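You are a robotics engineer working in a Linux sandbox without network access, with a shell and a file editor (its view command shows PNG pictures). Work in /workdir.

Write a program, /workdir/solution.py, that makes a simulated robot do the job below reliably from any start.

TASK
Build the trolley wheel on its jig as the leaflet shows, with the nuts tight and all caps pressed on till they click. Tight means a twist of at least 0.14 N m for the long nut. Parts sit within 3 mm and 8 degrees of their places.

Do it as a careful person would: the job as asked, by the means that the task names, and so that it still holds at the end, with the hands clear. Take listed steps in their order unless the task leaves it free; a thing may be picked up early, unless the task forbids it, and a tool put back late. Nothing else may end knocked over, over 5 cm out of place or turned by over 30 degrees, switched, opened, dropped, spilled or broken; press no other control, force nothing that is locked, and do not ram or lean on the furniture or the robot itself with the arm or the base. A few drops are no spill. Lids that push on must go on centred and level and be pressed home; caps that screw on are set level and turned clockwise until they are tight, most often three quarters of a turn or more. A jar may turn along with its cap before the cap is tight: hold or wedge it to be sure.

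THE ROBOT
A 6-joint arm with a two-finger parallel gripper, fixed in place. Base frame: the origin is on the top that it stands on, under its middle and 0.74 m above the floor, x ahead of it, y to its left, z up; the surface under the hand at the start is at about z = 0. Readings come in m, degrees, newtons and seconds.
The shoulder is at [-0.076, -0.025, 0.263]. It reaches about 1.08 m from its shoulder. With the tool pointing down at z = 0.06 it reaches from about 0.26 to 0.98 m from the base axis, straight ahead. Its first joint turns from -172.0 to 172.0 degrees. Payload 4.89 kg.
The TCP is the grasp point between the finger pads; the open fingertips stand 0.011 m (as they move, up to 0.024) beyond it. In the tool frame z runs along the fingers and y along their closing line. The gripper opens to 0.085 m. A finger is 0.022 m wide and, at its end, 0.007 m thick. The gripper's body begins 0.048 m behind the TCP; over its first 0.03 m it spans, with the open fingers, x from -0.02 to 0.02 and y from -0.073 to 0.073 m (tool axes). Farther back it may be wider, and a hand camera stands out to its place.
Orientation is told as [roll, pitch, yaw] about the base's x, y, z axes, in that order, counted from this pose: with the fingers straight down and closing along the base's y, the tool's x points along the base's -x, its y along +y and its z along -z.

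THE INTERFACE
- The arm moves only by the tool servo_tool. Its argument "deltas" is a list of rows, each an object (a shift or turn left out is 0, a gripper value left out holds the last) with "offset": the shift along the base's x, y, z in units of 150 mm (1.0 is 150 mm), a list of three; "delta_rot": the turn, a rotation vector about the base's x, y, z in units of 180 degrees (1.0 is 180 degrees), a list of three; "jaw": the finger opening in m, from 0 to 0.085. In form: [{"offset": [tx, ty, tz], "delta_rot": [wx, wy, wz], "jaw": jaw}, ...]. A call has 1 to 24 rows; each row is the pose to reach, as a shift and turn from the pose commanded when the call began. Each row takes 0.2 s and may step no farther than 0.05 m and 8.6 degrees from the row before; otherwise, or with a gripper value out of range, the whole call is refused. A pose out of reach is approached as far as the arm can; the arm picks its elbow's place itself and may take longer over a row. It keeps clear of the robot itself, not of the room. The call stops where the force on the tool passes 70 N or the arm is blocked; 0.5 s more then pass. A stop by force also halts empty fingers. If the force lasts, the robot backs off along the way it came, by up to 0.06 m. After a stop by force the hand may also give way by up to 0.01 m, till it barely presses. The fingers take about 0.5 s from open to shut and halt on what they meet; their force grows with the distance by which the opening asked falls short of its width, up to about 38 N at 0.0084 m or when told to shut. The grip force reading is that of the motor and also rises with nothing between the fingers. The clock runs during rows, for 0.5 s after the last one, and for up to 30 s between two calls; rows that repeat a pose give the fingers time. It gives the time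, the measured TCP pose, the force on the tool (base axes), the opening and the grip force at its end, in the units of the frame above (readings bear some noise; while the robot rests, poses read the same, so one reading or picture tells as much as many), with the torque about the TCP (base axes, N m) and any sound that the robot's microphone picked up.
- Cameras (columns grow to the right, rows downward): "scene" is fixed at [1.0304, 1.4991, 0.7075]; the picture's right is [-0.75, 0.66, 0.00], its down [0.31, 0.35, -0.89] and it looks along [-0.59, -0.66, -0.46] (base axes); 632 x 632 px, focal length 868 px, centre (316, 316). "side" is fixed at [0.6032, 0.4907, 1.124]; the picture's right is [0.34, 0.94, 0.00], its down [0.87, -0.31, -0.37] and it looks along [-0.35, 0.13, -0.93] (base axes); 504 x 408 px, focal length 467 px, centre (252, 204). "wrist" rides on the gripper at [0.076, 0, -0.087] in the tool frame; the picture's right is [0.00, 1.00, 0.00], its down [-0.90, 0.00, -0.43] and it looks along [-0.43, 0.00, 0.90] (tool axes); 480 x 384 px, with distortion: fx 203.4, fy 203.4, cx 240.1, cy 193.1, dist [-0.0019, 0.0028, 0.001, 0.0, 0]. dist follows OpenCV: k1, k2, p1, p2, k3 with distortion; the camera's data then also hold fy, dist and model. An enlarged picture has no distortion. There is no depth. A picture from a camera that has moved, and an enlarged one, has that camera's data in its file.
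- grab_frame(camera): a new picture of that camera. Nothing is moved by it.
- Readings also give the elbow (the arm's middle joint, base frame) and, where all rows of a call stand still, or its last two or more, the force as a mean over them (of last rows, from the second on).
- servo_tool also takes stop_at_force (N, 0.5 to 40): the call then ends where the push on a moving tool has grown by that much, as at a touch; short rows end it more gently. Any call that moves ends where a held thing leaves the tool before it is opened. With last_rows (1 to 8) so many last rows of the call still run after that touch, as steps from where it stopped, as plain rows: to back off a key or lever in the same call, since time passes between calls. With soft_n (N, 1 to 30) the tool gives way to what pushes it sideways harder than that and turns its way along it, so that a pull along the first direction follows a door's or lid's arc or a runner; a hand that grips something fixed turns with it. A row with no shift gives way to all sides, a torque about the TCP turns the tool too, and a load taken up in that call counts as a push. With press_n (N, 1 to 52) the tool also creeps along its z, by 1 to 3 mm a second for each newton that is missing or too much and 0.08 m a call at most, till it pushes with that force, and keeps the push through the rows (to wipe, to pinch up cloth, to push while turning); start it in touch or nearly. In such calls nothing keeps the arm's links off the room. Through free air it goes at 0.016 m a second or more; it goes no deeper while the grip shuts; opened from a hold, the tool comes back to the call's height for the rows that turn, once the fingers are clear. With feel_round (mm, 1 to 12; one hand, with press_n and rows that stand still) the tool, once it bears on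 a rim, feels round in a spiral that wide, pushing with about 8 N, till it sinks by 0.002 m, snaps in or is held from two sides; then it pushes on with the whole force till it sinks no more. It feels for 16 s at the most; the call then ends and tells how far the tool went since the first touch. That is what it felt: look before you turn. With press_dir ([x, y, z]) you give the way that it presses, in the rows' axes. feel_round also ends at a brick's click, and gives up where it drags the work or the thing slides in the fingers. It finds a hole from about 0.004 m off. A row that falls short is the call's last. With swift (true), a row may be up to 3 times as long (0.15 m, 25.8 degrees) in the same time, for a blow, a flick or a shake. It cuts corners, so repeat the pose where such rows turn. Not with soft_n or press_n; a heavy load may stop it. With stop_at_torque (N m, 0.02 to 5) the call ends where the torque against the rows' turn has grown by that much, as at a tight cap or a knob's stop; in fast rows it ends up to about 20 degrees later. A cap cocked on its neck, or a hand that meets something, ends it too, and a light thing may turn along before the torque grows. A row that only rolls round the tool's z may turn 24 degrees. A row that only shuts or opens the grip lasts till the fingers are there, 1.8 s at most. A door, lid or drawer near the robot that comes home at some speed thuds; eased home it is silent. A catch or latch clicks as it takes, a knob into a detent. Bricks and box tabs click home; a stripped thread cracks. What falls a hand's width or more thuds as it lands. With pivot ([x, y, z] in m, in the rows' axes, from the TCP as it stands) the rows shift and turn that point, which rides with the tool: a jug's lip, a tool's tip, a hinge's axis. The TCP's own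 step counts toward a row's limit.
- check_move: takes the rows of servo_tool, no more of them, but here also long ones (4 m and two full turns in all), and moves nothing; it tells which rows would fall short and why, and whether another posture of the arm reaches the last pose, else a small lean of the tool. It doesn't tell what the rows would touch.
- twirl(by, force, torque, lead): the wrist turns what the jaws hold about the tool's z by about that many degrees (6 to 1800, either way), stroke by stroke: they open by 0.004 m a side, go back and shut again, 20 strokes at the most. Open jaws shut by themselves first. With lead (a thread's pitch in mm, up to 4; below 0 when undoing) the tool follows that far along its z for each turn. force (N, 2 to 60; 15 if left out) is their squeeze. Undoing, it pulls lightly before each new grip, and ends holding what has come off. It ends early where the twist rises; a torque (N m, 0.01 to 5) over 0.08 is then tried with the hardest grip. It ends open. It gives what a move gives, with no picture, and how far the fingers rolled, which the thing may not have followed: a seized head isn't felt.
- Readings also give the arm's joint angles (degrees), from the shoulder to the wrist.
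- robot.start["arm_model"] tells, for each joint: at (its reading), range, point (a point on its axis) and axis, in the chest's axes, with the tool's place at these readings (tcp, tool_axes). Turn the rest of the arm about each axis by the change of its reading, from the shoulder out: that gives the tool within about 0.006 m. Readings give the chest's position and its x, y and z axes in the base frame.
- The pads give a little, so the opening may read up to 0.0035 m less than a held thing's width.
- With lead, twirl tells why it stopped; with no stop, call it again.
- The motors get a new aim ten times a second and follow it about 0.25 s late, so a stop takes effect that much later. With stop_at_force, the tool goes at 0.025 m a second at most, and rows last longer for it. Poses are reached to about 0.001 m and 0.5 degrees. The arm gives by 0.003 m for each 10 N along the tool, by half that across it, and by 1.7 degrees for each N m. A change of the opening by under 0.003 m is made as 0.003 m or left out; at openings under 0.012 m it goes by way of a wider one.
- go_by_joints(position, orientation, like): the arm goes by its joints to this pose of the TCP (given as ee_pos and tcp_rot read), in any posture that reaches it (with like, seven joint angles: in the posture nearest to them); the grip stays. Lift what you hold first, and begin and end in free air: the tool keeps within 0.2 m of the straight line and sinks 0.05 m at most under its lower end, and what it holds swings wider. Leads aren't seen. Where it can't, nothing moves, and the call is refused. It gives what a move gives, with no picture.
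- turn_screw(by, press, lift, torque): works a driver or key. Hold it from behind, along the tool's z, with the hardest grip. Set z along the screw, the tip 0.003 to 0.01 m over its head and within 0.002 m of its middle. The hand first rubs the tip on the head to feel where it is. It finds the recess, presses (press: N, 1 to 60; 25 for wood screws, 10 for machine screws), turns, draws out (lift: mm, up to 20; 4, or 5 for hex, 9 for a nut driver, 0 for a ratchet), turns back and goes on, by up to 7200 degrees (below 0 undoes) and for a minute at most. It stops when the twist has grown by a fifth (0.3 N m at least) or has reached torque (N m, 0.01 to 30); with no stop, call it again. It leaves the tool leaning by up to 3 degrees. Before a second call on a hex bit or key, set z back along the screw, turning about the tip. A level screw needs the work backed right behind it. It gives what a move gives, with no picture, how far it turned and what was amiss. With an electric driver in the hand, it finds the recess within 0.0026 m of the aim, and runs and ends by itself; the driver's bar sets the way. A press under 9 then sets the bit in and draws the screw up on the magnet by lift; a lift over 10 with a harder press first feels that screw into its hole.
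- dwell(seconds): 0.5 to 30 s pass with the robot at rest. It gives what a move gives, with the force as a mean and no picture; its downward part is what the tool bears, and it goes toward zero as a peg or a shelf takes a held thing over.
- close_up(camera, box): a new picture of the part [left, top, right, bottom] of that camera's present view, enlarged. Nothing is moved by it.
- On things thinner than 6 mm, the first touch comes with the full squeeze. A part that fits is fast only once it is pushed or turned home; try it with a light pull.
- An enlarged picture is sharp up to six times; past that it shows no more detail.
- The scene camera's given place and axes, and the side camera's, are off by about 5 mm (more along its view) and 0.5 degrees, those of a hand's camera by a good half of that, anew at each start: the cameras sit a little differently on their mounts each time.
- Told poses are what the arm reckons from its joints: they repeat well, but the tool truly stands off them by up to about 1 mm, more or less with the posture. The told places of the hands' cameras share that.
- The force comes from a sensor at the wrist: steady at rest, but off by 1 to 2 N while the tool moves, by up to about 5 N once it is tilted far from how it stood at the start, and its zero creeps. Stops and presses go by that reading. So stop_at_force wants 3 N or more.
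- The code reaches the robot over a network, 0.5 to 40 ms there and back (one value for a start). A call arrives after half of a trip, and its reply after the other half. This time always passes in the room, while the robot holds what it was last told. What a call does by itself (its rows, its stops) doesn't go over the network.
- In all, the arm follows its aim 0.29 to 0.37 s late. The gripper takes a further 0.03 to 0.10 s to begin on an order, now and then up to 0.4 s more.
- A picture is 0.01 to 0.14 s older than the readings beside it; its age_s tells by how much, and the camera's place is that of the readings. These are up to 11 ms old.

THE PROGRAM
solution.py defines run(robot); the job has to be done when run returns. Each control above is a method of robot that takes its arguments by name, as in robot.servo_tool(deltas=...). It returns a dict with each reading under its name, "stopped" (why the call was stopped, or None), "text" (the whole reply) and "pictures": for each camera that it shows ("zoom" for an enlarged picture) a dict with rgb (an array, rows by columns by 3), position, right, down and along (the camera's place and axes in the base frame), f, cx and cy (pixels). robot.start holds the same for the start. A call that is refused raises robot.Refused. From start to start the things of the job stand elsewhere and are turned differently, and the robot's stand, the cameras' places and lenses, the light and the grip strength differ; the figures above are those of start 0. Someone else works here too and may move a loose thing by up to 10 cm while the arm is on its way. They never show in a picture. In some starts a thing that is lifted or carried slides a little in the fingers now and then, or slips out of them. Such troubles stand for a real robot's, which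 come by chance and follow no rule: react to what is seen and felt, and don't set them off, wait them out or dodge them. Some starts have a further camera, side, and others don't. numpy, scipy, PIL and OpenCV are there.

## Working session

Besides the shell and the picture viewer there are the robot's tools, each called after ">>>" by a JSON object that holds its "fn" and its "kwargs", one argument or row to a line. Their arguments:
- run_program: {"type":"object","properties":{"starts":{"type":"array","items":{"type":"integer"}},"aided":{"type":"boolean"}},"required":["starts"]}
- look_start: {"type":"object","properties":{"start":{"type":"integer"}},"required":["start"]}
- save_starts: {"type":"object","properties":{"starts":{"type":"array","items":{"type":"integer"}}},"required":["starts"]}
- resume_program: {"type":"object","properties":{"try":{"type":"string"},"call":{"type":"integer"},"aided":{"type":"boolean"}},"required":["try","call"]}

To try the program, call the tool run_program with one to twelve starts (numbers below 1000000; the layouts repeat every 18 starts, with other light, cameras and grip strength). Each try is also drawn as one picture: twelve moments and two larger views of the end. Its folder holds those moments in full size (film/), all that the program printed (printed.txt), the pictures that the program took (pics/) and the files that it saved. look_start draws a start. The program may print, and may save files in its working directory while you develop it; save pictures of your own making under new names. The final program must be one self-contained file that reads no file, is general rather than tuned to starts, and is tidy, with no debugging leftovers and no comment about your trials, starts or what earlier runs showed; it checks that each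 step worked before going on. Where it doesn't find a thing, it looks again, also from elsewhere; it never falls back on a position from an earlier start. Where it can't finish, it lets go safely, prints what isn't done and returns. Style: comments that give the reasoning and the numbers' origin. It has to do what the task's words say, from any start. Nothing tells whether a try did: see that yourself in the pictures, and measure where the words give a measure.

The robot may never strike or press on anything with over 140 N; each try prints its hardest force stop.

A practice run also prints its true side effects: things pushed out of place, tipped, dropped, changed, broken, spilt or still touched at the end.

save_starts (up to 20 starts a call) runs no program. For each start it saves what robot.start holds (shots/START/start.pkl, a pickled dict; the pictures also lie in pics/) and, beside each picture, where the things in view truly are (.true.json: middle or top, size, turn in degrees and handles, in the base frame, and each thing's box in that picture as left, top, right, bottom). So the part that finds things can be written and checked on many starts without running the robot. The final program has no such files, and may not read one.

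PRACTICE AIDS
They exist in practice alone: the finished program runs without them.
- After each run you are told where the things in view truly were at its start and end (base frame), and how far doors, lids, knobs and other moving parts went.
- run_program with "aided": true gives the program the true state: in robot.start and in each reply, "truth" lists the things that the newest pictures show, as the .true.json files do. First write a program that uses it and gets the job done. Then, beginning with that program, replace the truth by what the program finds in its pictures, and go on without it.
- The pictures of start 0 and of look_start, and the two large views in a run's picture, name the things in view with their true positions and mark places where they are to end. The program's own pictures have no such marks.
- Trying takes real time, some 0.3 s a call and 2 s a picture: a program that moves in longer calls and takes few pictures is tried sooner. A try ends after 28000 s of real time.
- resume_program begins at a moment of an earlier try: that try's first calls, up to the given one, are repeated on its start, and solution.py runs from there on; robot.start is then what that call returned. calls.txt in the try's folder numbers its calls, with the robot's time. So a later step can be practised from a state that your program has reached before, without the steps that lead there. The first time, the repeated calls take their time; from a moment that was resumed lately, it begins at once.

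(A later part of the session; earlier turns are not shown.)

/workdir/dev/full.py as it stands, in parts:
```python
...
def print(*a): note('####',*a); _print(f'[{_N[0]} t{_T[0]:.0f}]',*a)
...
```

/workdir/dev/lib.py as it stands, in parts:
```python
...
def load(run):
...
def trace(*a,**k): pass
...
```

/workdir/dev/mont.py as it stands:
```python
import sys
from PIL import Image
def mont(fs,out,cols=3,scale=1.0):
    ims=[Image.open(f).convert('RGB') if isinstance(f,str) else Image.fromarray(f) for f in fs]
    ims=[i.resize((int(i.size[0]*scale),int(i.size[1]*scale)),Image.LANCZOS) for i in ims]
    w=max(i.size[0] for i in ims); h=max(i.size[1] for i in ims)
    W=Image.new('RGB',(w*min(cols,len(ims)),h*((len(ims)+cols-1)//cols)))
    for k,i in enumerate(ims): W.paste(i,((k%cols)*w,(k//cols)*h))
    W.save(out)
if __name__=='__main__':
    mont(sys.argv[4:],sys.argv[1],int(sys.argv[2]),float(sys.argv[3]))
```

>>> {"fn": "run_program", "kwargs": {
  "starts": [0,1,2,3,5,6,7,8,9,11,12,13]
}}

```text
start 0: the program ran to its end; ended at 2528 s after 1335 calls; force stops 0; side effects: none; picture: runs/036_start0/film.png
truly, at the start (base frame, m): 
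truly, at the end (base frame, m): studded hub middle [0.2, 0.5, 0.077], turned -90.0 degrees; sealed bearing middle [0.2, 0.5, 0.082], turned -94.0 degrees; sealed bearing middle [0.2, 0.5, 0.056], turned 52.0 degrees; spacer tube middle [0.2, 0.5, 0.069], turned 14.0 degrees; rim half middle [0.2, 0.5, 0.058], turned 90.0 degrees; rim half middle [0.2, 0.501, 0.076], turned 90.0 degrees; solid tyre middle [0.2, 0.5, 0.067], turned 141.0 degrees; flat washer middle [0.231, 0.469, 0.071], turned 37.0 degrees; flat washer middle [0.169, 0.532, 0.071], turned 129.0 degrees; flat washer middle [0.169, 0.469, 0.071], turned -142.0 degrees; flat washer middle [0.231, 0.532, 0.071], turned 39.0 degrees; long nut middle [0.169, 0.532, 0.085], turned -13.0 degrees; stud cap middle [0.231, 0.469, 0.107], turned 66.0 degrees; long nut middle [0.231, 0.531, 0.085], turned -6.0 degrees; stud cap middle [0.169, 0.469, 0.107], turned -157.0 degrees; long nut middle [0.169, 0.469, 0.085], turned -7.0 degrees
[295 t2528] finished

start 1: the program ran to its end; ended at 2995 s after 1804 calls; force stops 0; side effects: none; picture: runs/036_start1/film.png
truly, at the start (base frame, m): 
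truly, at the end (base frame, m): studded hub middle [0.2, 0.5, 0.077], turned 180.0 degrees; sealed bearing middle [0.2, 0.5, 0.056], turned 29.0 degrees; sealed bearing middle [0.2, 0.5, 0.082], turned -150.0 degrees; spacer tube middle [0.2, 0.5, 0.069], turned 179.0 degrees; rim half middle [0.2, 0.5, 0.058], turned 180.0 degrees; rim half middle [0.199, 0.5, 0.076], turned 90.0 degrees; solid tyre middle [0.2, 0.5, 0.067], turned 113.0 degrees; flat washer middle [0.23, 0.469, 0.071], turned 24.0 degrees; flat washer middle [0.169, 0.531, 0.071], turned 169.0 degrees; flat washer middle [0.168, 0.469, 0.071], turned 60.0 degrees; flat washer middle [0.231, 0.531, 0.071], turned 39.0 degrees; long nut middle [0.169, 0.531, 0.085], turned -10.0 degrees; stud cap middle [0.169, 0.531, 0.107], turned -29.0 degrees; long nut middle [0.169, 0.469, 0.085], turned -3.0 degrees; stud cap middle [0.231, 0.469, 0.107], turned 5.0 degrees; long nut middle [0.231, 0.531, 0.085], turned -10.0 degrees
[77 t340] Trying again: the bearing has moved.
[334 t2596] Trying again: the stud cap wouldn't go on.
[374 t2822] Trying again: the hub cap didn't click.
[376 t2847] Trying again: the hub cap didn't click.
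[378 t2873] Trying again: the hub cap didn't click.
[380 t2899] Trying again: the hub cap didn't click.
[382 t2924] Trying again: the hub cap didn't click.
[384 t2948] Trying again: the hub cap didn't click.
[386 t2970] Trying again: the hub cap didn't click.
[388 t2992] Trying again: the hub cap didn't click.
[388 t2992] Stopped: the hub cap couldn't be mounted. Not mounted: hub cap.
[388 t2995] finished

start 2: the program ran to its end; ended at 2775 s after 1581 calls; force stops 1, the hardest at 70 N; side effects: none; picture: runs/036_start2/film.png
truly, at the start (base frame, m): 
truly, at the end (base frame, m): studded hub middle [0.5, -0.1, 0.077], turned -180.0 degrees; sealed bearing middle [0.5, -0.1, 0.056], turned 85.0 degrees; sealed bearing middle [0.5, -0.1, 0.082], turned -33.0 degrees; spacer tube middle [0.5, -0.1, 0.069], turned 138.0 degrees; rim half middle [0.5, -0.1, 0.058], turned 0.0 degrees; rim half middle [0.5, -0.1, 0.076], turned 90.0 degrees; solid tyre middle [0.5, -0.1, 0.067], turned 7.0 degrees; flat washer middle [0.531, -0.131, 0.071], turned 66.0 degrees; flat washer middle [0.468, -0.068, 0.071], turned 75.0 degrees; flat washer middle [0.469, -0.131, 0.071], turned 116.0 degrees; flat washer middle [0.531, -0.069, 0.071], turned 39.0 degrees; long nut middle [0.468, -0.069, 0.085], turned -101.0 degrees; stud cap middle [0.469, -0.131, 0.107], turned -123.0 degrees; long nut middle [0.469, -0.131, 0.085], turned -104.0 degrees; stud cap middle [0.468, -0.069, 0.107], turned 122.0 degrees; long nut middle [0.531, -0.069, 0.085], turned -97.0 degrees
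[46 t173] Trying again: the long nut has moved.
[102 t432] Trying again: the hub can't be made out in the fingers.
[387 t2775] finished

start 3: the program ran to its end; ended at 1078 s after 837 calls; force stops 0; side effects: none; picture: runs/036_start3/film.png
truly, at the start (base frame, m): 
truly, at the end (base frame, m): studded hub middle [0.2, 0.45, 0.077], turned -1.0 degrees; sealed bearing middle [0.2, 0.45, 0.056], turned -56.0 degrees; sealed bearing middle [0.2, 0.45, 0.082], turned -125.0 degrees; spacer tube middle [0.2, 0.45, 0.069], turned -33.0 degrees; rim half middle [0.2, 0.449, 0.058], turned 89.0 degrees; rim half middle [0.327, 0.829, 0.009], turned -91.0 degrees; solid tyre middle [0.199, 0.449, 0.067], turned 127.0 degrees; flat washer middle [0.367, 0.603, 0.019], turned 90.0 degrees; flat washer middle [0.319, 0.603, 0.019], turned 90.0 degrees; flat washer middle [0.271, 0.603, 0.019], turned 90.0 degrees; flat washer middle [0.223, 0.603, 0.019], turned 90.0 degrees; long nut middle [0.179, 0.85, 0.009], turned -48.0 degrees; stud cap middle [0.09, 0.639, 0.009], turned 46.0 degrees; long nut middle [0.059, 0.85, 0.009], turned -12.0 degrees; stud cap middle [0.271, 0.307, 0.009], turned 159.0 degrees; long nut middle [0.054, 0.7, 0.009], turned -11.0 degrees
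[74 t293] Trying again: the bearing slipped out of the fingers.
[150 t722] Trying again: the fingers met something beside the upper rim half.
[169 t774] Trying again: the fingers met something beside the upper rim half.
[188 t826] Trying again: the fingers met something beside the upper rim half.
[207 t878] Trying again: the fingers met something beside the upper rim half.
[226 t924] Trying again: the fingers met something beside the upper rim half.
[245 t974] Trying again: the fingers met something beside the upper rim half.
[264 t1022] Trying again: the fingers met something beside the upper rim half.
[283 t1074] Trying again: the fingers met something beside the upper rim half.
[283 t1074] Stopped: the upper rim half couldn't be mounted. Not mounted: upper rim half, washer, washer, washer, washer, long nut, long nut, long nut, long nut, stud cap, stud cap, stud cap, stud cap, hub cap.
[283 t1078] finished

start 5: the program ran to its end; ended at 2662 s after 2401 calls; force stops 0; side effects: none; picture: runs/036_start5/film.png
truly, at the start (base frame, m): 
truly, at the end (base frame, m): studded hub middle [0.2, 0.5, 0.077], turned 0.0 degrees; sealed bearing middle [0.2, 0.5, 0.056], turned 120.0 degrees; sealed bearing middle [0.2, 0.5, 0.082], turned -37.0 degrees; spacer tube middle [0.2, 0.5, 0.069], turned 125.0 degrees; rim half middle [0.199, 0.499, 0.058], turned 90.0 degrees; rim half middle [0.199, 0.5, 0.076], turned 0.0 degrees; solid tyre middle [0.198, 0.499, 0.067], turned 140.0 degrees; flat washer middle [0.231, 0.531, 0.072], turned 42.0 degrees; flat washer middle [0.168, 0.531, 0.072], turned 174.0 degrees; flat washer middle [0.169, 0.469, 0.072], turned -140.0 degrees; flat washer middle [0.216, 0.655, 0.017], turned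 29.0 degrees; long nut middle [0.406, 0.439, 0.009], turned -165.0 degrees; stud cap middle [0.394, 0.602, 0.009], turned -41.0 degrees; long nut middle [0.091, 0.81, 0.009], turned 48.0 degrees; stud cap middle [0.318, 0.803, 0.01], turned -6.0 degrees; long nut middle [0.323, 0.824, 0.009], turned 55.0 degrees
[95 t562] Trying again: the upper rim half slipped out of the fingers.
[190 t830] Trying again: no washer is to be seen.
[306 t1013] Trying again: the fingers can't get at the washer.
[434 t1331] Trying again: no washer is to be seen.
[553 t1518] Trying again: the fingers can't get at the washer.
[669 t1688] Trying again: the fingers can't get at the washer.
[804 t1900] Trying again: no washer is to be seen.
[922 t2095] Trying again: the fingers can't get at the washer.
[1035 t2279] Trying again: the fingers can't get at the washer.
[1152 t2484] Trying again: no washer is to be seen.
[1273 t2657] Trying again: the fingers can't get at the washer.
[1273 t2657] Stopped: the washer couldn't be mounted. Not mounted: washer, long nut, long nut, long nut, long nut, stud cap, stud cap, stud cap, stud cap, hub cap.
[1273 t2662] finished

start 6: the program ran to its end; ended at 1830 s after 1303 calls; force stops 0; side effects: none; picture: runs/036_start6/film.png
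truly, at the start (base frame, m): 
truly, at the end (base frame, m): studded hub middle [0.2, 0.5, 0.077], turned -180.0 degrees; sealed bearing middle [0.2, 0.5, 0.056], turned 111.0 degrees; sealed bearing middle [0.2, 0.5, 0.082], turned -61.0 degrees; spacer tube middle [0.2, 0.5, 0.069], turned -1.0 degrees; rim half middle [0.2, 0.499, 0.058], turned 90.0 degrees; rim half middle [0.28, 0.71, 0.024], turned 113.0 degrees; solid tyre middle [0.2, 0.499, 0.067], turned 165.0 degrees; flat washer middle [0.368, 0.654, 0.019], turned 101.0 degrees; flat washer middle [0.319, 0.653, 0.019], turned 90.0 degrees; flat washer middle [0.272, 0.653, 0.019], turned 104.0 degrees; flat washer middle [0.223, 0.652, 0.019], turned 111.0 degrees; long nut middle [0.388, 0.601, 0.009], turned -138.0 degrees; stud cap middle [0.16, 0.711, 0.009], turned -66.0 degrees; long nut middle [0.131, 0.76, 0.009], turned 127.0 degrees; stud cap middle [0.221, 0.831, 0.009], turned 144.0 degrees; long nut middle [0.068, 0.54, 0.009], turned 49.0 degrees
[97 t555] Trying again: the stud cap has moved.
[144 t788] Trying again: the upper rim half slipped out of the fingers.
[164 t850] Trying again: the upper rim half slipped out of the fingers.
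[216 t988] Trying again: no upper rim half is to be seen.
[268 t1153] Trying again: no upper rim half is to be seen.
[324 t1333] Trying again: no upper rim half is to be seen.
[376 t1500] Trying again: no upper rim half is to be seen.
[426 t1658] Trying again: no upper rim half is to be seen.
[479 t1827] Trying again: no upper rim half is to be seen.
[479 t1827] Stopped: the upper rim half couldn't be mounted. Not mounted: upper rim half, washer, washer, washer, washer, long nut, long nut, long nut, long nut, stud cap, stud cap, stud cap, stud cap, hub cap.
[479 t1830] finished

start 7: the program ran to its end; ended at 1871 s after 1388 calls; force stops 0; side effects: none; picture: runs/036_start7/film.png
truly, at the start (base frame, m): studded hub middle [0.097, 0.606, 0.031], turned 168.0 degrees; sealed bearing middle [0.082, 0.458, 0.004], turned 37.0 degrees; sealed bearing middle [0.347, 0.583, 0.004], turned -163.0 degrees; spacer tube middle [0.395, 0.354, 0.009], turned 157.0 degrees; rim half middle [0.128, 0.915, 0.009], turned 101.0 degrees; rim half middle [0.336, 0.933, 0.009], turned 116.0 degrees; solid tyre middle [0.119, 0.233, 0.025], turned 91.0 degrees; flat washer middle [0.367, 0.653, 0.019], turned 90.0 degrees; flat washer middle [0.319, 0.653, 0.019], turned 90.0 degrees; flat washer middle [0.271, 0.653, 0.019], turned 90.0 degrees; flat washer middle [0.223, 0.653, 0.019], turned 90.0 degrees; long nut middle [0.339, 0.786, 0.009], turned -83.0 degrees; stud cap middle [0.147, 0.717, 0.009], turned -82.0 degrees; long nut middle [0.317, 0.349, 0.009], turned -19.0 degrees; stud cap middle [0.276, 0.577, 0.009], turned -153.0 degrees; long nut middle [0.345, 0.453, 0.009], turned -91.0 degrees
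truly, at the end (base frame, m): studded hub middle [0.2, 0.5, 0.077], turned 179.0 degrees; sealed bearing middle [0.2, 0.5, 0.056], turned 28.0 degrees; sealed bearing middle [0.2, 0.5, 0.082], turned -123.0 degrees; spacer tube middle [0.2, 0.5, 0.069], turned 136.0 degrees; rim half middle [0.2, 0.5, 0.058], turned 88.0 degrees; rim half middle [0.201, 0.5, 0.076], turned -2.0 degrees; solid tyre middle [0.201, 0.501, 0.067], turned 99.0 degrees; flat washer middle [0.231, 0.468, 0.072], turned 161.0 degrees; flat washer middle [0.17, 0.531, 0.072], turned 138.0 degrees; flat washer middle [0.168, 0.47, 0.071], turned -160.0 degrees; flat washer middle [0.233, 0.53, 0.071], turned 88.0 degrees; long nut middle [0.339, 0.786, 0.009], turned -83.0 degrees; stud cap middle [0.147, 0.717, 0.009], turned -82.0 degrees; long nut middle [0.168, 0.47, 0.085], turned -4.0 degrees; stud cap middle [0.139, 0.79, 0.009], turned -168.0 degrees; long nut middle [0.232, 0.53, 0.085], turned -9.0 degrees
[47 t207] Trying again: the spacer slipped out of the fingers.
[99 t470] Trying again: the stud cap isn't where it was.
[236 t1547] Trying again: the fingers can't get at the long nut.
[253 t1593] Trying again: the fingers can't get at the long nut.
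[270 t1639] Trying again: the fingers can't get at the long nut.
[286 t1684] Trying again: the fingers can't get at the long nut.
[300 t1729] Trying again: the fingers can't get at the long nut.
[320 t1775] Trying again: the fingers can't get at the long nut.
[339 t1821] Trying again: the fingers can't get at the long nut.
[358 t1867] Trying again: the fingers can't get at the long nut.
[358 t1867] Stopped: the long nut couldn't be mounted. Not mounted: long nut, long nut, stud cap, stud cap, stud cap, stud cap, hub cap.
[358 t1872] finished

start 8: the program ran to its end; ended at 893 s after 650 calls; force stops 0; side effects: none; picture: runs/036_start8/film.png
truly, at the start (base frame, m): studded hub middle [0.084, 0.704, 0.031], turned 97.0 degrees; sealed bearing middle [0.203, 0.602, 0.004], turned 133.0 degrees; sealed bearing middle [0.043, 0.505, 0.004], turned -158.0 degrees; spacer tube middle [0.322, 0.501, 0.009], turned -166.0 degrees; rim half middle [0.055, 0.892, 0.009], turned 103.0 degrees; rim half middle [0.278, 0.924, 0.009], turned 165.0 degrees; solid tyre middle [0.243, 0.211, 0.025], turned 84.0 degrees; flat washer middle [0.367, 0.653, 0.019], turned 90.0 degrees; flat washer middle [0.319, 0.653, 0.019], turned 90.0 degrees; flat washer middle [0.271, 0.653, 0.019], turned 90.0 degrees; flat washer middle [0.223, 0.653, 0.019], turned 90.0 degrees; long nut middle [0.308, 0.725, 0.017], turned 97.0 degrees; stud cap middle [0.35, 0.361, 0.009], turned -46.0 degrees; long nut middle [0.163, 0.386, 0.009], turned -57.0 degrees; stud cap middle [0.297, 0.558, 0.009], turned -80.0 degrees; long nut middle [0.037, 0.574, 0.009], turned 153.0 degrees
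truly, at the end (base frame, m): studded hub middle [0.2, 0.5, 0.077], turned 89.0 degrees; sealed bearing middle [0.2, 0.5, 0.056], turned 139.0 degrees; sealed bearing middle [0.2, 0.5, 0.082], turned 146.0 degrees; spacer tube middle [0.2, 0.5, 0.069], turned -160.0 degrees; rim half middle [0.2, 0.499, 0.058], turned 89.0 degrees; rim half middle [0.199, 0.507, 0.116], turned -177.0 degrees; solid tyre middle [0.2, 0.498, 0.067], turned 125.0 degrees; flat washer middle [0.367, 0.653, 0.019], turned 90.0 degrees; flat washer middle [0.319, 0.654, 0.019], turned 86.0 degrees; flat washer middle [0.271, 0.653, 0.019], turned 90.0 degrees; flat washer middle [0.223, 0.653, 0.019], turned 90.0 degrees; long nut middle [0.308, 0.725, 0.017], turned 97.0 degrees; stud cap middle [0.35, 0.361, 0.009], turned -46.0 degrees; long nut middle [0.071, 0.791, 0.009], turned -27.0 degrees; stud cap middle [0.171, 0.831, 0.009], turned -65.0 degrees; long nut middle [0.037, 0.574, 0.009], turned 153.0 degrees
[119 t640] Trying again: the fingers met something beside the upper rim half.
[140 t716] Trying again: the upper rim half slipped out of the fingers.
[174 t880] Trying again: the upper rim half slipped out of the fingers.
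[174 t883] Trying again: the arm didn't get to [0.132 0.388 0.178]: out of reach.
[174 t885] Trying again: the arm didn't get to [0.116 0.36  0.202]: out of reach.
[174 t887] Trying again: the arm didn't get to [0.117 0.36  0.202]: out of reach.
[174 t888] Trying again: the arm didn't get to [0.117 0.36  0.202]: out of reach.
[174 t890] Trying again: the arm didn't get to [0.116 0.36  0.202]: out of reach.
[174 t890] Stopped: the upper rim half couldn't be mounted. Not mounted: upper rim half, washer, washer, washer, washer, long nut, long nut, long nut, long nut, stud cap, stud cap, stud cap, stud cap, hub cap.
[174 t893] finished

start 9: the program ran to its end; ended at 1331 s after 1006 calls; force stops 0; side effects: sw half1 is still touched; picture: runs/036_start9/film.png
truly, at the start (base frame, m): studded hub middle [0.101, 0.705, 0.031], turned 101.0 degrees; sealed bearing middle [0.384, 0.522, 0.004], turned -55.0 degrees; sealed bearing middle [0.238, 0.403, 0.004], turned -179.0 degrees; spacer tube middle [0.087, 0.44, 0.009], turned 31.0 degrees; rim half middle [0.111, 0.886, 0.009], turned 102.0 degrees; rim half middle [0.354, 0.877, 0.009], turned -142.0 degrees; solid tyre middle [0.138, 0.252, 0.025], turned 88.0 degrees; flat washer middle [0.367, 0.653, 0.019], turned 90.0 degrees; flat washer middle [0.319, 0.653, 0.019], turned 90.0 degrees; flat washer middle [0.271, 0.653, 0.019], turned 90.0 degrees; flat washer middle [0.223, 0.653, 0.019], turned 90.0 degrees; long nut middle [0.133, 0.611, 0.009], turned -46.0 degrees; stud cap middle [0.305, 0.48, 0.009], turned 91.0 degrees; long nut middle [0.305, 0.531, 0.009], turned -44.0 degrees; stud cap middle [0.305, 0.575, 0.009], turned -149.0 degrees; long nut middle [0.385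, 0.336, 0.009], turned 18.0 degrees
truly, at the end (base frame, m): studded hub middle [0.2, 0.5, 0.077], turned 85.0 degrees; sealed bearing middle [0.2, 0.5, 0.083], turned -63.0 degrees; sealed bearing middle [0.2, 0.5, 0.057], turned -169.0 degrees; spacer tube middle [0.2, 0.5, 0.07], turned 22.0 degrees; rim half middle [0.2, 0.5, 0.058], turned 84.0 degrees; rim half middle [0.201, 0.503, 0.118], turned -179.0 degrees; solid tyre middle [0.199, 0.499, 0.067], turned 90.0 degrees; flat washer middle [0.367, 0.653, 0.019], turned 90.0 degrees; flat washer middle [0.319, 0.653, 0.019], turned 90.0 degrees; flat washer middle [0.271, 0.653, 0.019], turned 90.0 degrees; flat washer middle [0.223, 0.653, 0.019], turned 90.0 degrees; long nut middle [0.07, 0.691, 0.009], turned -46.0 degrees; stud cap middle [0.139, 0.731, 0.009], turned 121.0 degrees; long nut middle [0.23, 0.831, 0.009], turned -29.0 degrees; stud cap middle [0.15, 0.801, 0.009], turned -133.0 degrees; long nut middle [0.385, 0.336, 0.009], turned 18.0 degrees
[124 t699] Trying again: the fingers met something beside the upper rim half.
[146 t768] Trying again: the fingers met something beside the upper rim half.
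[168 t840] Trying again: the upper rim half can't be made out in the fingers.
[168 t844] Trying again: the upper rim half slipped out of the fingers.
[188 t911] Trying again: the fingers met something beside the upper rim half.
[209 t981] Trying again: the fingers met something beside the upper rim half.
[231 t1070] Trying again: the upper rim half slipped out of the fingers.
[271 t1329] Trying again: the upper rim half wouldn't go on.
[271 t1329] Stopped: the upper rim half couldn't be mounted. Not mounted: upper rim half, washer, washer, washer, washer, long nut, long nut, long nut, long nut, stud cap, stud cap, stud cap, stud cap, hub cap.
[271 t1331] finished

start 11: the program ran to its end; ended at 890 s after 687 calls; force stops 0; side effects: none; picture: runs/036_start11/film.png
truly, at the start (base frame, m): 
truly, at the end (base frame, m): studded hub middle [0.2, 0.5, 0.077], turned 90.0 degrees; sealed bearing middle [0.2, 0.5, 0.082], turned -35.0 degrees; sealed bearing middle [0.2, 0.5, 0.056], turned 0.0 degrees; spacer tube middle [0.2, 0.5, 0.069], turned -14.0 degrees; rim half middle [0.201, 0.5, 0.058], turned 90.0 degrees; rim half middle [0.282, 0.94, 0.009], turned -26.0 degrees; solid tyre middle [0.142, 0.302, 0.025], turned 93.0 degrees; flat washer middle [0.367, 0.653, 0.019], turned 90.0 degrees; flat washer middle [0.319, 0.653, 0.019], turned 90.0 degrees; flat washer middle [0.271, 0.653, 0.019], turned 90.0 degrees; flat washer middle [0.223, 0.653, 0.019], turned 90.0 degrees; long nut middle [0.337, 0.484, 0.009], turned 151.0 degrees; stud cap middle [0.14, 0.731, 0.009], turned -40.0 degrees; long nut middle [0.058, 0.586, 0.009], turned -35.0 degrees; stud cap middle [0.062, 0.473, 0.009], turned 91.0 degrees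; long nut middle [0.328, 0.705, 0.017], turned -121.0 degrees
[89 t452] Trying again: the fingers shut to 0.0068 m, not on the stud cap.
[119 t552] Trying again: the fingers can't get at the stud cap.
[144 t608] Trying again: the fingers can't get at the stud cap.
[169 t664] Trying again: the fingers can't get at the stud cap.
[194 t720] Trying again: the fingers can't get at the stud cap.
[219 t775] Trying again: the fingers can't get at the stud cap.
[246 t830] Trying again: the fingers can't get at the stud cap.
[273 t885] Trying again: the fingers can't get at the stud cap.
[273 t885] Stopped: the tyre couldn't be mounted. Not mounted: tyre, upper rim half, washer, washer, washer, washer, long nut, long nut, long nut, long nut, stud cap, stud cap, stud cap, stud cap, hub cap.
[273 t890] finished

start 12: the program ran to its end; ended at 2872 s after 1656 calls; force stops 0; side effects: none; picture: runs/036_start12/film.png
truly, at the start (base frame, m): 
truly, at the end (base frame, m): studded hub middle [0.1, 0.501, 0.077], turned 90.0 degrees; sealed bearing middle [0.1, 0.5, 0.056], turned -2.0 degrees; sealed bearing middle [0.1, 0.5, 0.082], turned 167.0 degrees; spacer tube middle [0.1, 0.5, 0.069], turned 138.0 degrees; rim half middle [0.099, 0.501, 0.058], turned 90.0 degrees; rim half middle [0.099, 0.5, 0.076], turned -90.0 degrees; solid tyre middle [0.098, 0.5, 0.067], turned 104.0 degrees; flat washer middle [0.13, 0.469, 0.071], turned 50.0 degrees; flat washer middle [0.069, 0.531, 0.071], turned -113.0 degrees; flat washer middle [0.068, 0.469, 0.071], turned -131.0 degrees; flat washer middle [0.131, 0.531, 0.071], turned 23.0 degrees; long nut middle [0.131, 0.469, 0.085], turned -5.0 degrees; stud cap middle [0.068, 0.47, 0.107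], turned -112.0 degrees; long nut middle [0.069, 0.532, 0.085], turned -11.0 degrees; stud cap middle [0.131, 0.469, 0.107], turned -79.0 degrees; long nut middle [0.131, 0.531, 0.085], turned -13.0 degrees
[104 t610] Trying again: the upper rim half slipped out of the fingers.
[164 t830] Trying again: the upper rim half slipped out of the fingers.
[197 t972] Trying again: the upper rim half slipped out of the fingers.
[281 t1844] Trying again: the fingers met something beside the long nut.
[294 t1893] Trying again: the fingers met something beside the long nut.
[408 t2872] finished

start 13: the program ran to its end; ended at 2046 s after 1191 calls; force stops 0; side effects: none; picture: runs/036_start13/film.png
truly, at the start (base frame, m): 
truly, at the end (base frame, m): studded hub middle [0.2, 0.5, 0.077], turned 175.0 degrees; sealed bearing middle [0.2, 0.5, 0.085], turned 103.0 degrees; sealed bearing middle [0.2, 0.5, 0.058], turned -14.0 degrees; spacer tube middle [0.2, 0.5, 0.071], turned 57.0 degrees; rim half middle [0.2, 0.5, 0.058], turned 86.0 degrees; rim half middle [0.211, 0.496, 0.116], turned -7.0 degrees; solid tyre middle [0.2, 0.499, 0.067], turned 114.0 degrees; flat washer middle [0.367, 0.653, 0.019], turned 90.0 degrees; flat washer middle [0.319, 0.653, 0.019], turned 90.0 degrees; flat washer middle [0.271, 0.653, 0.019], turned 90.0 degrees; flat washer middle [0.13, 0.72, 0.002], turned 105.0 degrees; long nut middle [0.396, 0.606, 0.009], turned -110.0 degrees; stud cap middle [0.148, 0.8, 0.009], turned -139.0 degrees; long nut middle [0.386, 0.735, 0.017], turned 24.0 degrees; stud cap middle [0.341, 0.797, 0.009], turned -46.0 degrees; long nut middle [0.189, 0.683, 0.009], turned 176.0 degrees
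[113 t630] Trying again: the upper rim half slipped out of the fingers.
[155 t826] Trying again: the upper rim half slipped out of the fingers.
[197 t1034] Trying again: no upper rim half is to be seen.
[238 t1236] Trying again: no upper rim half is to be seen.
[279 t1443] Trying again: no upper rim half is to be seen.
[323 t1644] Trying again: no upper rim half is to be seen.
[365 t1832] Trying again: no upper rim half is to be seen.
[409 t2038] Trying again: no upper rim half is to be seen.
[409 t2038] Stopped: the upper rim half couldn't be mounted. Not mounted: upper rim half, washer, washer, washer, washer, long nut, long nut, long nut, long nut, stud cap, stud cap, stud cap, stud cap, hub cap.
[409 t2046] finished
```

```bash
cd /workdir && for s in 0 1 2 3 5 6 7 8 9 12 13; do echo "--- $s"; awk '/=== step 6/,/=== step 7/' runs/036_start$s/trace.txt | grep -E "glance upper|down|held|insert|####|!!" | cut -c1-130 | sed 's/; the commanded.*//; s/upper rim half//' | head -12; done
```

```text
--- 0
  [117] glance  [344.4, 917.9, 0.0] yaw 59.6 tilt 0.0 m=0.75  t=50
   down [ 0.7  0.9 -3.1] cost 12.333546561145264
  [118] held  [344.3, 918.4, 22.0] yaw 59.0 tilt 1.9 m=0.95  t=50
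   held d [0.2 0.5 3.5] rot [-1.5 -0.   0.7] w 9.9
  [119] held  [199.7, 500.5, 113.8] yaw 45.6 tilt 0.1 m=0.91  t=50
   held d [-0.4  0.1  0.8] rot [-0.1 -0.2  0. ] w 9.9
   insert  short 0.5 err [0. 0. 0.] [0.4 0.  0.3] [-0.1 -0.5 -2.5]
--- 1
  [152] glance  [355.0, 875.8, 0.0] yaw 10.1 tilt 0.0 m=0.77  t=72
   down [ 0.  -0.2 -2.9] cost 9.802201050715892
  [153] held  [354.8, 875.7, 18.9] yaw 10.1 tilt 4.5 m=0.89  t=73
   held d [ 0.3 -2.9  5. ] rot [ 4.  -0.   0.1] w 10.4
  [154] held  [199.1, 499.7, 109.9] yaw -225.5 tilt 2.7 m=0.87  t=73
   held d [-0.1 -2.6  3.5] rot [ 2.7 -0.2  0.1] w 10.0
   insert  short 0.5 err [0. 0. 0.] [-0.4  0.2  0.2] [-2.9 -1.5  0. ]
--- 2
  [199] glance  [872.5, -201.0, 0.0] yaw -1.8 tilt 0.0 m=0.76  t=155
   down [-0.1 -0.2 -2.9] cost 9.0
  [200] held  [872.6, -200.1, 28.1] yaw -2.0 tilt 1.9 m=0.89  t=156
   held d [ 0.1  1.2 -1.6] rot [-1.7 -0.3 -0. ] w 11.2
  [201] held  [499.0, -99.0, 113.3] yaw 45.2 tilt 0.1 m=0.90  t=156
   held d [0.3 0.  0.5] rot [-0.  -0.  -0.1] w 11.2
   insert  short 0.7 err [0. 0. 0.] [-0.5 -0.1  0.5] [-0.3 -1.6 -1.2]
--- 3
  [149] glance  [326.0, 827.4, 0.0] yaw 44.5 tilt 0.0 m=0.81  t=65
   down [-0.6  1.9  2.8] cost 9.0
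#### Trying again: the fingers met something beside the .
  [168] glance  [326.0, 827.1, 0.0] yaw 44.5 tilt 0.0 m=0.83  t=77
   down [-0.2  2.   3.2] cost 9.00000000000001
#### Trying again: the fingers met something beside the .
  [187] glance  [326.1, 827.6, 0.0] yaw 44.5 tilt 0.0 m=0.83  t=91
   down [-0.6  1.7  2.7] cost 9.000000000000005
#### Trying again: the fingers met something beside the .
  [206] glance  [325.9, 827.5, 0.0] yaw 44.5 tilt 0.0 m=0.83  t=104
   down [-0.5  1.9  3.3] cost 9.0
#### Trying again: the fingers met something beside the .
--- 5
  [93] glance  [293.3, 941.9, 0.0] yaw 35.9 tilt 0.0 m=0.66  t=45
   down [-0.1  0.3 -3.9] cost 13.338896103318199
  [94] held  [293.3, 940.1, 10.4] yaw 37.4 tilt 10.5 m=0.90  t=45
   held d [-0.2 -9.5 10.7] rot [10.   0.4 -1. ] w 9.6
   !! servo_tool stopped in row 7: the held thing left the tool
#### Trying again: the  slipped out of the fingers.
  [175] glance  [293.5, 669.1, 16.7] yaw -69.1 tilt 10.4 m=0.67  t=94
   down [-0.6  0.6  0. ] cost 5.443527811618097
  [176] held  [293.8, 668.9, 43.6] yaw -70.1 tilt 10.8 m=0.87  t=95
   held d [-0.3  0.1  1. ] rot [ 0.8 -1.2  0.6] w 9.6
  [177] held  [199.1, 499.5, 113.0] yaw 45.0 tilt 0.6 m=0.86  t=95
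   held d [-0.2 -0.5  1.1] rot [ 0.5  0.1 -0.1] w 9.6
--- 6
  [142] glance  [289.7, 948.3, 0.0] yaw 12.6 tilt 0.0 m=0.92  t=62
   down [ 0.1 -0.1 -2.3] cost 13.764671189407526
  [143] held  [289.8, 947.1, 14.0] yaw 12.9 tilt 8.1 m=0.90  t=62
   held d [0.6 7.6 9.2] rot [-8.1  0.2 -0.1] w 9.5
   !! servo_tool stopped in row 24: the held thing left the tool
#### Trying again: the  slipped out of the fingers.
  [162] glance  [321.5, 811.5, 4.2] yaw 0.7 tilt 4.1 m=0.88  t=79
   down [ 0.3 -0.2  0.1] cost 6.370108118207871
  [163] held  [321.4, 809.4, 20.7] yaw 0.5 tilt 11.8 m=0.89  t=80
   held d [0.6 6.7 8.3] rot [-7.8  0.3  0.2] w 10.0
   !! servo_tool stopped in row 24: the held thing left the tool
#### Trying again: the  slipped out of the fingers.
--- 7
  [154] glance  [336.4, 932.6, 0.0] yaw 70.7 tilt 0.0 m=0.92  t=87
   down [ 0.  -0.4 -3. ] cost 13.503008660840056
  [155] held  [336.6, 932.2, 25.1] yaw 70.3 tilt 0.1 m=0.91  t=87
   held d [0.2 0.6 0.2] rot [0.2 0.2 0.4] w 10.1
  [156] held  [200.8, 500.3, 114.4] yaw -44.9 tilt 0.4 m=0.89  t=87
   held d [-0.3 -0.6  0.4] rot [-0.5  0.2  0.1] w 10.1
   insert  short 0.4 err [0. 0. 0.] [ 0.2 -0.3 -0. ] [-1.6 -3.7 -5.7]
--- 8
  [118] glance  [279.5, 922.2, 0.0] yaw 29.5 tilt 0.0 m=0.65  t=49
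   down [1.2 0.9 2. ] cost 11.07807491127783
#### Trying again: the fingers met something beside the .
  [138] glance  [277.7, 922.2, 0.0] yaw 29.5 tilt 0.0 m=0.65  t=65
   down [1.2 3.2 0.4] cost 11.072612612253579
  [139] held  [277.6, 921.0, 15.4] yaw 29.6 tilt 7.9 m=0.65  t=65
   held d [-0.4 -1.9  5.2] rot [ 7.  -0.1  0.2] w 9.7
#### Trying again: the  slipped out of the fingers.
  [170] glance  [312.1, 573.1, 49.0] yaw -149.4 tilt 49.1 m=0.83  t=114
   down [-0.8 -0.   0.3] cost 1.338007947350591
  [171] held  [308.9, 570.8, 74.5] yaw -149.0 tilt 52.1 m=0.91  t=114
   held d [-0.6  2.5  1.9] rot [-2.6 -0.5  0.1] w 10.1
--- 9
  [123] glance  [352.9, 876.3, 0.0] yaw 82.6 tilt 0.0 m=0.86  t=48
   down [-0.3  0.2  2.9] cost 9.12700948763752
#### Trying again: the fingers met something beside the .
  [145] glance  [353.6, 875.4, 0.0] yaw 82.7 tilt 0.0 m=0.78  t=62
   down [1.1 1.2 2.6] cost 9.130251411457365
#### Trying again: the fingers met something beside the .
  [166] glance  [353.4, 875.8, 0.0] yaw 82.4 tilt 0.0 m=0.80  t=76
   down [1.2 4.4 3.1] cost 9.123920555887278
  [167] held  [350.6, 870.5, 16.7] yaw 82.5 tilt 9.2 m=0.40  t=77
   held d [4.3 6.5 3.2] rot [-8.4  1.3 -0.3] w 3.9
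#### Trying again: the  can't be made out in the fingers.
   !! servo_tool stopped in row 6: the held thing left the tool
--- 12
  [102] glance  [245.1, 908.3, 0.0] yaw 47.3 tilt 0.0 m=0.63  t=44
   down [ 1.3  1.4 -2.6] cost 9.020598259256237
  [103] held  [243.0, 907.3, 10.9] yaw 48.1 tilt 11.3 m=0.90  t=44
   held d [ 1.8 -7.4 11.2] rot [10.7  1.9  0.7] w 9.2
#### Trying again: the  slipped out of the fingers.
  [162] glance  [226.7, 544.3, 60.2] yaw -166.5 tilt 36.9 m=0.85  t=111
   down [0.8 0.6 0. ] cost 0.8598416270002881
  [163] held  [217.5, 543.4, 79.9] yaw -165.0 tilt 46.1 m=0.89  t=111
   held d [-2.7  8.3  7.9] rot [-8.7 -2.9  0.1] w 9.2
   !! servo_tool stopped in row 12: the held thing left the tool
#### Trying again: the  slipped out of the fingers.
  [192] glance  [277.0, 520.0, 12.5] yaw -49.0 tilt 12.6 m=0.75  t=141
--- 13
  [111] glance  [356.4, 949.6, 0.0] yaw 59.4 tilt 0.0 m=0.80  t=56
   down [-0.2 -0.2 -3.6] cost 15.684391891057574
  [112] held  [352.5, 948.4, 11.0] yaw 59.6 tilt 10.2 m=0.83  t=56
   held d [ 3.3 -9.3 10.2] rot [9.4 1.5 1. ] w 9.1
#### Trying again: the  slipped out of the fingers.
  [153] glance  [326.5, 525.3, 51.3] yaw -233.8 tilt 51.3 m=0.72  t=115
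   down [ 0.5  0.1 -0.3] cost 1.5532373817763887
  [154] held  [323.1, 524.0, 76.3] yaw -232.0 tilt 54.4 m=0.80  t=115
   held d [ 0.  -1.7  2.8] rot [ 2.7 -0.6 -0.8] w 10.1
#### Trying again: the  slipped out of the fingers.
#### Trying again: no  is to be seen.
#### Trying again: no  is to be seen.
```

```bash
cd /workdir && ls shots | head -3; f=$(ls shots/*/pics/*scene*.true.json | head -1); python3 - "$f" <<'E'
import json,sys
d=json.load(open(sys.argv[1]))
for t in (d if isinstance(d,list) else d.get('things',d)):
    if 'rim' in str(t) or 'tyre' in str(t): print(t)
E
for s in 0 2 7 5 6 12 13; do echo "-- $s"; grep -A1 -m1 "jaw=0.0008" runs/036_start$s/moves.txt | cut -c1-170;  done; head -c 600 runs/036_start5/calls.txt
```

```text
0
1
10
{'name': 'rim half', 'centre': [0.08, 0.91, 0.009], 'size': [0.15, 0.15, 0.018], 'yaw': 119.0, 'tilt': 180, 'foot_top_z': [0.0, 0.018], 'box': [466, 397, 605, 466]}
{'name': 'rim half', 'centre': [0.322, 0.946, 0.009], 'size': [0.15, 0.15, 0.018], 'yaw': 33.0, 'tilt': 0, 'foot_top_z': [0.0, 0.018], 'box': [268, 432, 424, 520]}
{'name': 'solid tyre', 'centre': [0.286, 0.174, 0.025], 'size': [0.222, 0.222, 0.05], 'yaw': 85.0, 'tilt': 0, 'foot_top_z': [0.0, 0.05], 'box': [168, 260, 279, 305]}
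-- 0
[118] 687.1 #496 servo n=1 [] jaw=0.0008000000000000004 p=[324.5, 844.1, 27.6] r=[-42.4, 0.2, 164.7] F=[-1.4, -1.5, 0.3] M=[0.08, -0.08, 0.16] w=0.0099 
[118] 688.9 #497 servo n=5 [] jaw=None p=[323.8, 843.2, 53.0] r=[-42.0, 0.2, 164.6] F=[-0.6, -0.9, -1.8] M=[-0.09, 0.06, 0.1] w=0.0099 
-- 2
[200] 950.1 #661 servo n=1 [] jaw=0.0008000000000000004 p=[815.2, -255.1, 27.8] r=[41.8, -0.5, -46.9] F=[-0.5, 0.0, 5.9] M=[-0.01, 0.19, 0.03] w=0.0112 
[200] 951.8 #662 servo n=5 [] jaw=None p=[815.3, -254.4, 53.7] r=[42.0, -0.3, -46.9] F=[0.2, -0.1, -1.0] M=[-0.1, 0.25, 0.0] w=0.0112 
-- 7
[155] 751.3 #555 servo n=1 [] jaw=0.0008000000000000004 p=[310.5, 858.5, 27.5] r=[-41.8, -0.2, 160.5] F=[-2.5, 1.3, 2.6] M=[-0.12, -0.23, -0.3] w=0.0101 
[155] 753.0 #556 servo n=5 [] jaw=None p=[310.7, 858.5, 53.4] r=[-41.6, -0.2, 160.5] F=[-2.6, 1.4, -3.8] M=[-0.18, -0.27, -0.37] w=0.0101 
-- 5
[94] 552.9 #398 servo n=1 [] jaw=0.0008000000000000004 p=[281.2, 865.1, 27.0] r=[42.6, -0.1, -8.8] F=[-1.7, -2.9, 5.9] M=[0.26, -0.08, -0.11] w=0.0108 
[94] 554.6 #399 servo n=5 [] jaw=None p=[281.1, 865.0, 52.2] r=[42.1, -0.1, -8.8] F=[-1.9, -1.9, -0.6] M=[0.15, -0.14, -0.14] w=0.0096 
-- 6
[143] 781.1 #577 servo n=1 [] jaw=0.0008000000000000004 p=[266.5, 873.7, 28.2] r=[-42.2, 0.1, 162.3] F=[1.0, -1.3, 4.4] M=[-0.03, 0.15, 0.22] w=0.0109 
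[143] 782.8 #578 servo n=5 [] jaw=None p=[266.3, 873.3, 54.0] r=[-42.2, -0.1, 162.3] F=[2.1, -0.4, -2.2] M=[-0.12, 0.27, 0.24] w=0.0095 
-- 12
[103] 598.3 #453 servo n=1 [] jaw=0.0008000000000000004 p=[229.4, 834.2, 30.2] r=[43.0, -0.3, -12.7] F=[-2.5, 0.7, -0.4] M=[0.23, -0.31, -0.15] w=0.0104 
[103] 600.0 #454 servo n=5 [] jaw=None p=[228.9, 832.6, 54.8] r=[42.6, -0.3, -12.9] F=[-1.1, 1.2, -1.3] M=[0.22, -0.31, -0.28] w=0.0092 
-- 13
[112] 618.5 #446 servo n=1 [] jaw=0.0008000000000000004 p=[335.7, 874.7, 27.4] r=[42.3, -0.1, -15.3] F=[0.4, -2.7, 4.8] M=[0.17, -0.12, 0.02] w=0.0105 
[112] 620.2 #447 servo n=5 [] jaw=None p=[335.7, 874.5, 52.9] r=[41.7, 0.0, -15.4] F=[-0.3, -1.6, -2.5] M=[0.15, -0.07, -0.03] w=0.0091 
1 0.0 s grab_frame
2 1.4 s servo_tool
3 1.4 s grab_frame
4 3.9 s servo_tool
5 4.0 s close_up
6 5.3 s servo_tool
7 5.3 s close_up
8 6.9 s servo_tool
9 6.9 s close_up
10 8.3 s servo_tool
11 8.3 s close_up
12 11.8 s servo_tool
13 11.8 s close_up
14 13.2 s servo_tool
15 13.2 s close_up
16 18.9 s servo_tool
17 22.2 s servo_tool
18 22.2 s close_up
19 23.6 s servo_tool
20 23.6 s close_up
21 26.8 s servo_tool
22 26.9 s close_up
23 28.3 s servo_tool
24 28.3 s close_up
25 28.9 s close_up
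26 33.5 s servo_tool
27 33.5 s close_up
28 37.5 s servo_tool
29 37.5 s close_up
30 37.5 s close_up
31 41.9 s servo_to
```

```bash
cd /workdir && python3 - <<'E'
import glob,re,collections
import numpy as np
for run in sorted(glob.glob('runs/03[36]_start*')):
    out=[]; name=None
    for l in open(run+'/trace.txt'):
        m=re.match(r'\s+\[\d+\] held ([a-z ]+) \[',l)
        if m: name=m.group(1)
        m=re.match(r'\s+held d \[(.*?)\] rot \[(.*?)\]',l)
        if m and name!='upper rim half':
            d=np.array(m.group(1).split(),float); r=np.array(m.group(2).split(),float)
            if abs(d).max()>2 or abs(r[:2]).max()>6: out.append(f"{name[:6]} {d.round(0).astype(int).tolist()}{r.round(0).astype(int).tolist()}")
    print(run[5:],len(out),'; '.join(out)[:260])
E
```

```text
033_start1 0 
033_start10 4 long n [0, 0, 0][6, 3, -4]; stud c [-2, 0, 0][0, -40, 0]; stud c [6, 0, 0][-1, 10, 0]; stud c [-2, 0, -2][1, 29, 0]
033_start4 1 spacer [0, 0, 4][0, 1, 0]
033_start6 0 
033_start8 1 washer [0, 0, 0][0, 9, 0]
033_start9 1 stud c [0, 0, -1][-2, -11, 0]
036_start0 0 
036_start1 4 stud c [-5, 0, -1][1, -36, 0]; stud c [2, 1, 0][-6, 2, 0]; stud c [0, 0, 0][10, 0, 0]; stud c [0, 0, 0][-7, 1, 1]
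036_start11 2 hub [2, -1, 2][1, 1, 0]; hub [-2, 0, 2][-1, 3, 3]
036_start12 0 
036_start13 2 spacer [0, 0, 2][1, 0, 0]; stud c [-1, 1, 0][0, -40, 0]
036_start2 2 hub [2, -2, 1][2, 1, -2]; hub [4, -3, 1][0, 0, 1]
036_start3 0 
036_start5 0 
036_start6 0 
036_start7 0 
036_start8 0 
036_start9 0 
```

```bash
cd /workdir && grep -E "^\[150\]" runs/036_start3/moves.txt | cut -c1-200 | head -7; grep -E "^\[124\]" runs/036_start9/moves.txt | cut -c1-200 | head -7; python3 dev/mont.py tmp/a.png 3 0.8 runs/036_start3/v149.jpg runs/036_start9/v123.jpg runs/036_start5/v094.jpg
```

```text
[150] 714.2 #543 servo n=1 [] jaw=None p=[245.9, 749.8, 66.2] r=[-42.1, 0.1, 134.5] F=[0.0, 0.2, 1.7] M=[-0.14, 0.12, -0.03] w=0.018 
[150] 715.4 #544 servo n=3 [] jaw=None p=[246.9, 749.5, 67.3] r=[-42.1, 0.1, 134.5] F=[-0.6, 0.1, 1.9] M=[-0.12, 0.06, -0.06] w=0.018 
[150] 716.7 #545 servo n=3 [] jaw=None p=[246.9, 749.5, 67.3] r=[-42.1, 0.1, 134.5] F=[-0.1, 0.2, 2.3] M=[-0.17, 0.13, -0.04] w=0.018 
[150] 717.9 #546 servo n=3 [] jaw=None p=[246.9, 749.6, 66.0] r=[-41.9, -0.4, 134.5] F=[-0.6, 0.0, 1.9] M=[-0.12, 0.06, -0.06] w=0.018 
[150] 719.2 #547 servo n=3 [] jaw=None p=[246.7, 749.7, 67.0] r=[-42.1, 0.1, 134.5] F=[-0.1, 0.5, 2.1] M=[-0.2, 0.13, -0.06] w=0.018 
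[150] 721.8 #548 servo n=10 ['stop_at_force'] jaw=None p=[269.5, 774.5, 33.4] r=[-42.3, 0.0, 134.5] F=[-0.3, -0.2, 1.5] M=[-0.08, 0.07, -0.04] w=0.018 
[150] 722.9 #549 servo n=1 [] jaw=0.023 p=[270.3, 773.9, 31.8] r=[-42.0, 0.1, 134.6] F=[-0.1, -0.6, 1.5] M=[-0.04, 0.09, 0.0] w=0.0232 
[124] 693.3 #513 servo n=1 [] jaw=None p=[286.2, 788.2, 67.1] r=[42.0, 0.1, -37.5] F=[-0.6, 1.6, 1.2] M=[-0.31, -0.02, -0.17] w=0.0179 
[124] 694.6 #514 servo n=3 [] jaw=None p=[285.1, 788.6, 67.0] r=[42.0, 0.1, -37.0] F=[-0.5, 1.1, 1.0] M=[-0.25, -0.02, -0.13] w=0.0179 
[124] 695.9 #515 servo n=3 [] jaw=None p=[285.6, 788.2, 66.9] r=[41.9, -0.3, -37.3] F=[-0.8, 1.2, 1.0] M=[-0.25, -0.04, -0.17] w=0.0179 
[124] 698.6 #516 servo n=10 ['stop_at_force'] jaw=None p=[305.1, 814.3, 33.5] r=[42.1, -0.2, -37.3] F=[-0.9, 0.9, 1.0] M=[-0.28, -0.05, -0.17] w=0.0179 
[124] 699.7 #517 servo n=1 [] jaw=0.0229 p=[305.4, 815.3, 34.7] r=[42.4, -0.2, -37.3] F=[-0.7, 1.1, 1.0] M=[-0.24, -0.05, -0.18] w=0.0232 
[124] 701.2 #518 servo n=4 [] jaw=None p=[286.8, 788.6, 65.1] r=[42.1, -0.2, -37.3] F=[-0.8, 1.6, 0.3] M=[-0.25, -0.09, -0.21] w=0.0232 
[124] 706.9 #520 servo n=24 [] jaw=0.085 p=[248.0, 512.9, 232.7] r=[5.4, 0.1, -30.9] F=[0.1, 0.3, -0.2] M=[-0.07, 0.01, 0.01] w=0.0851 
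```

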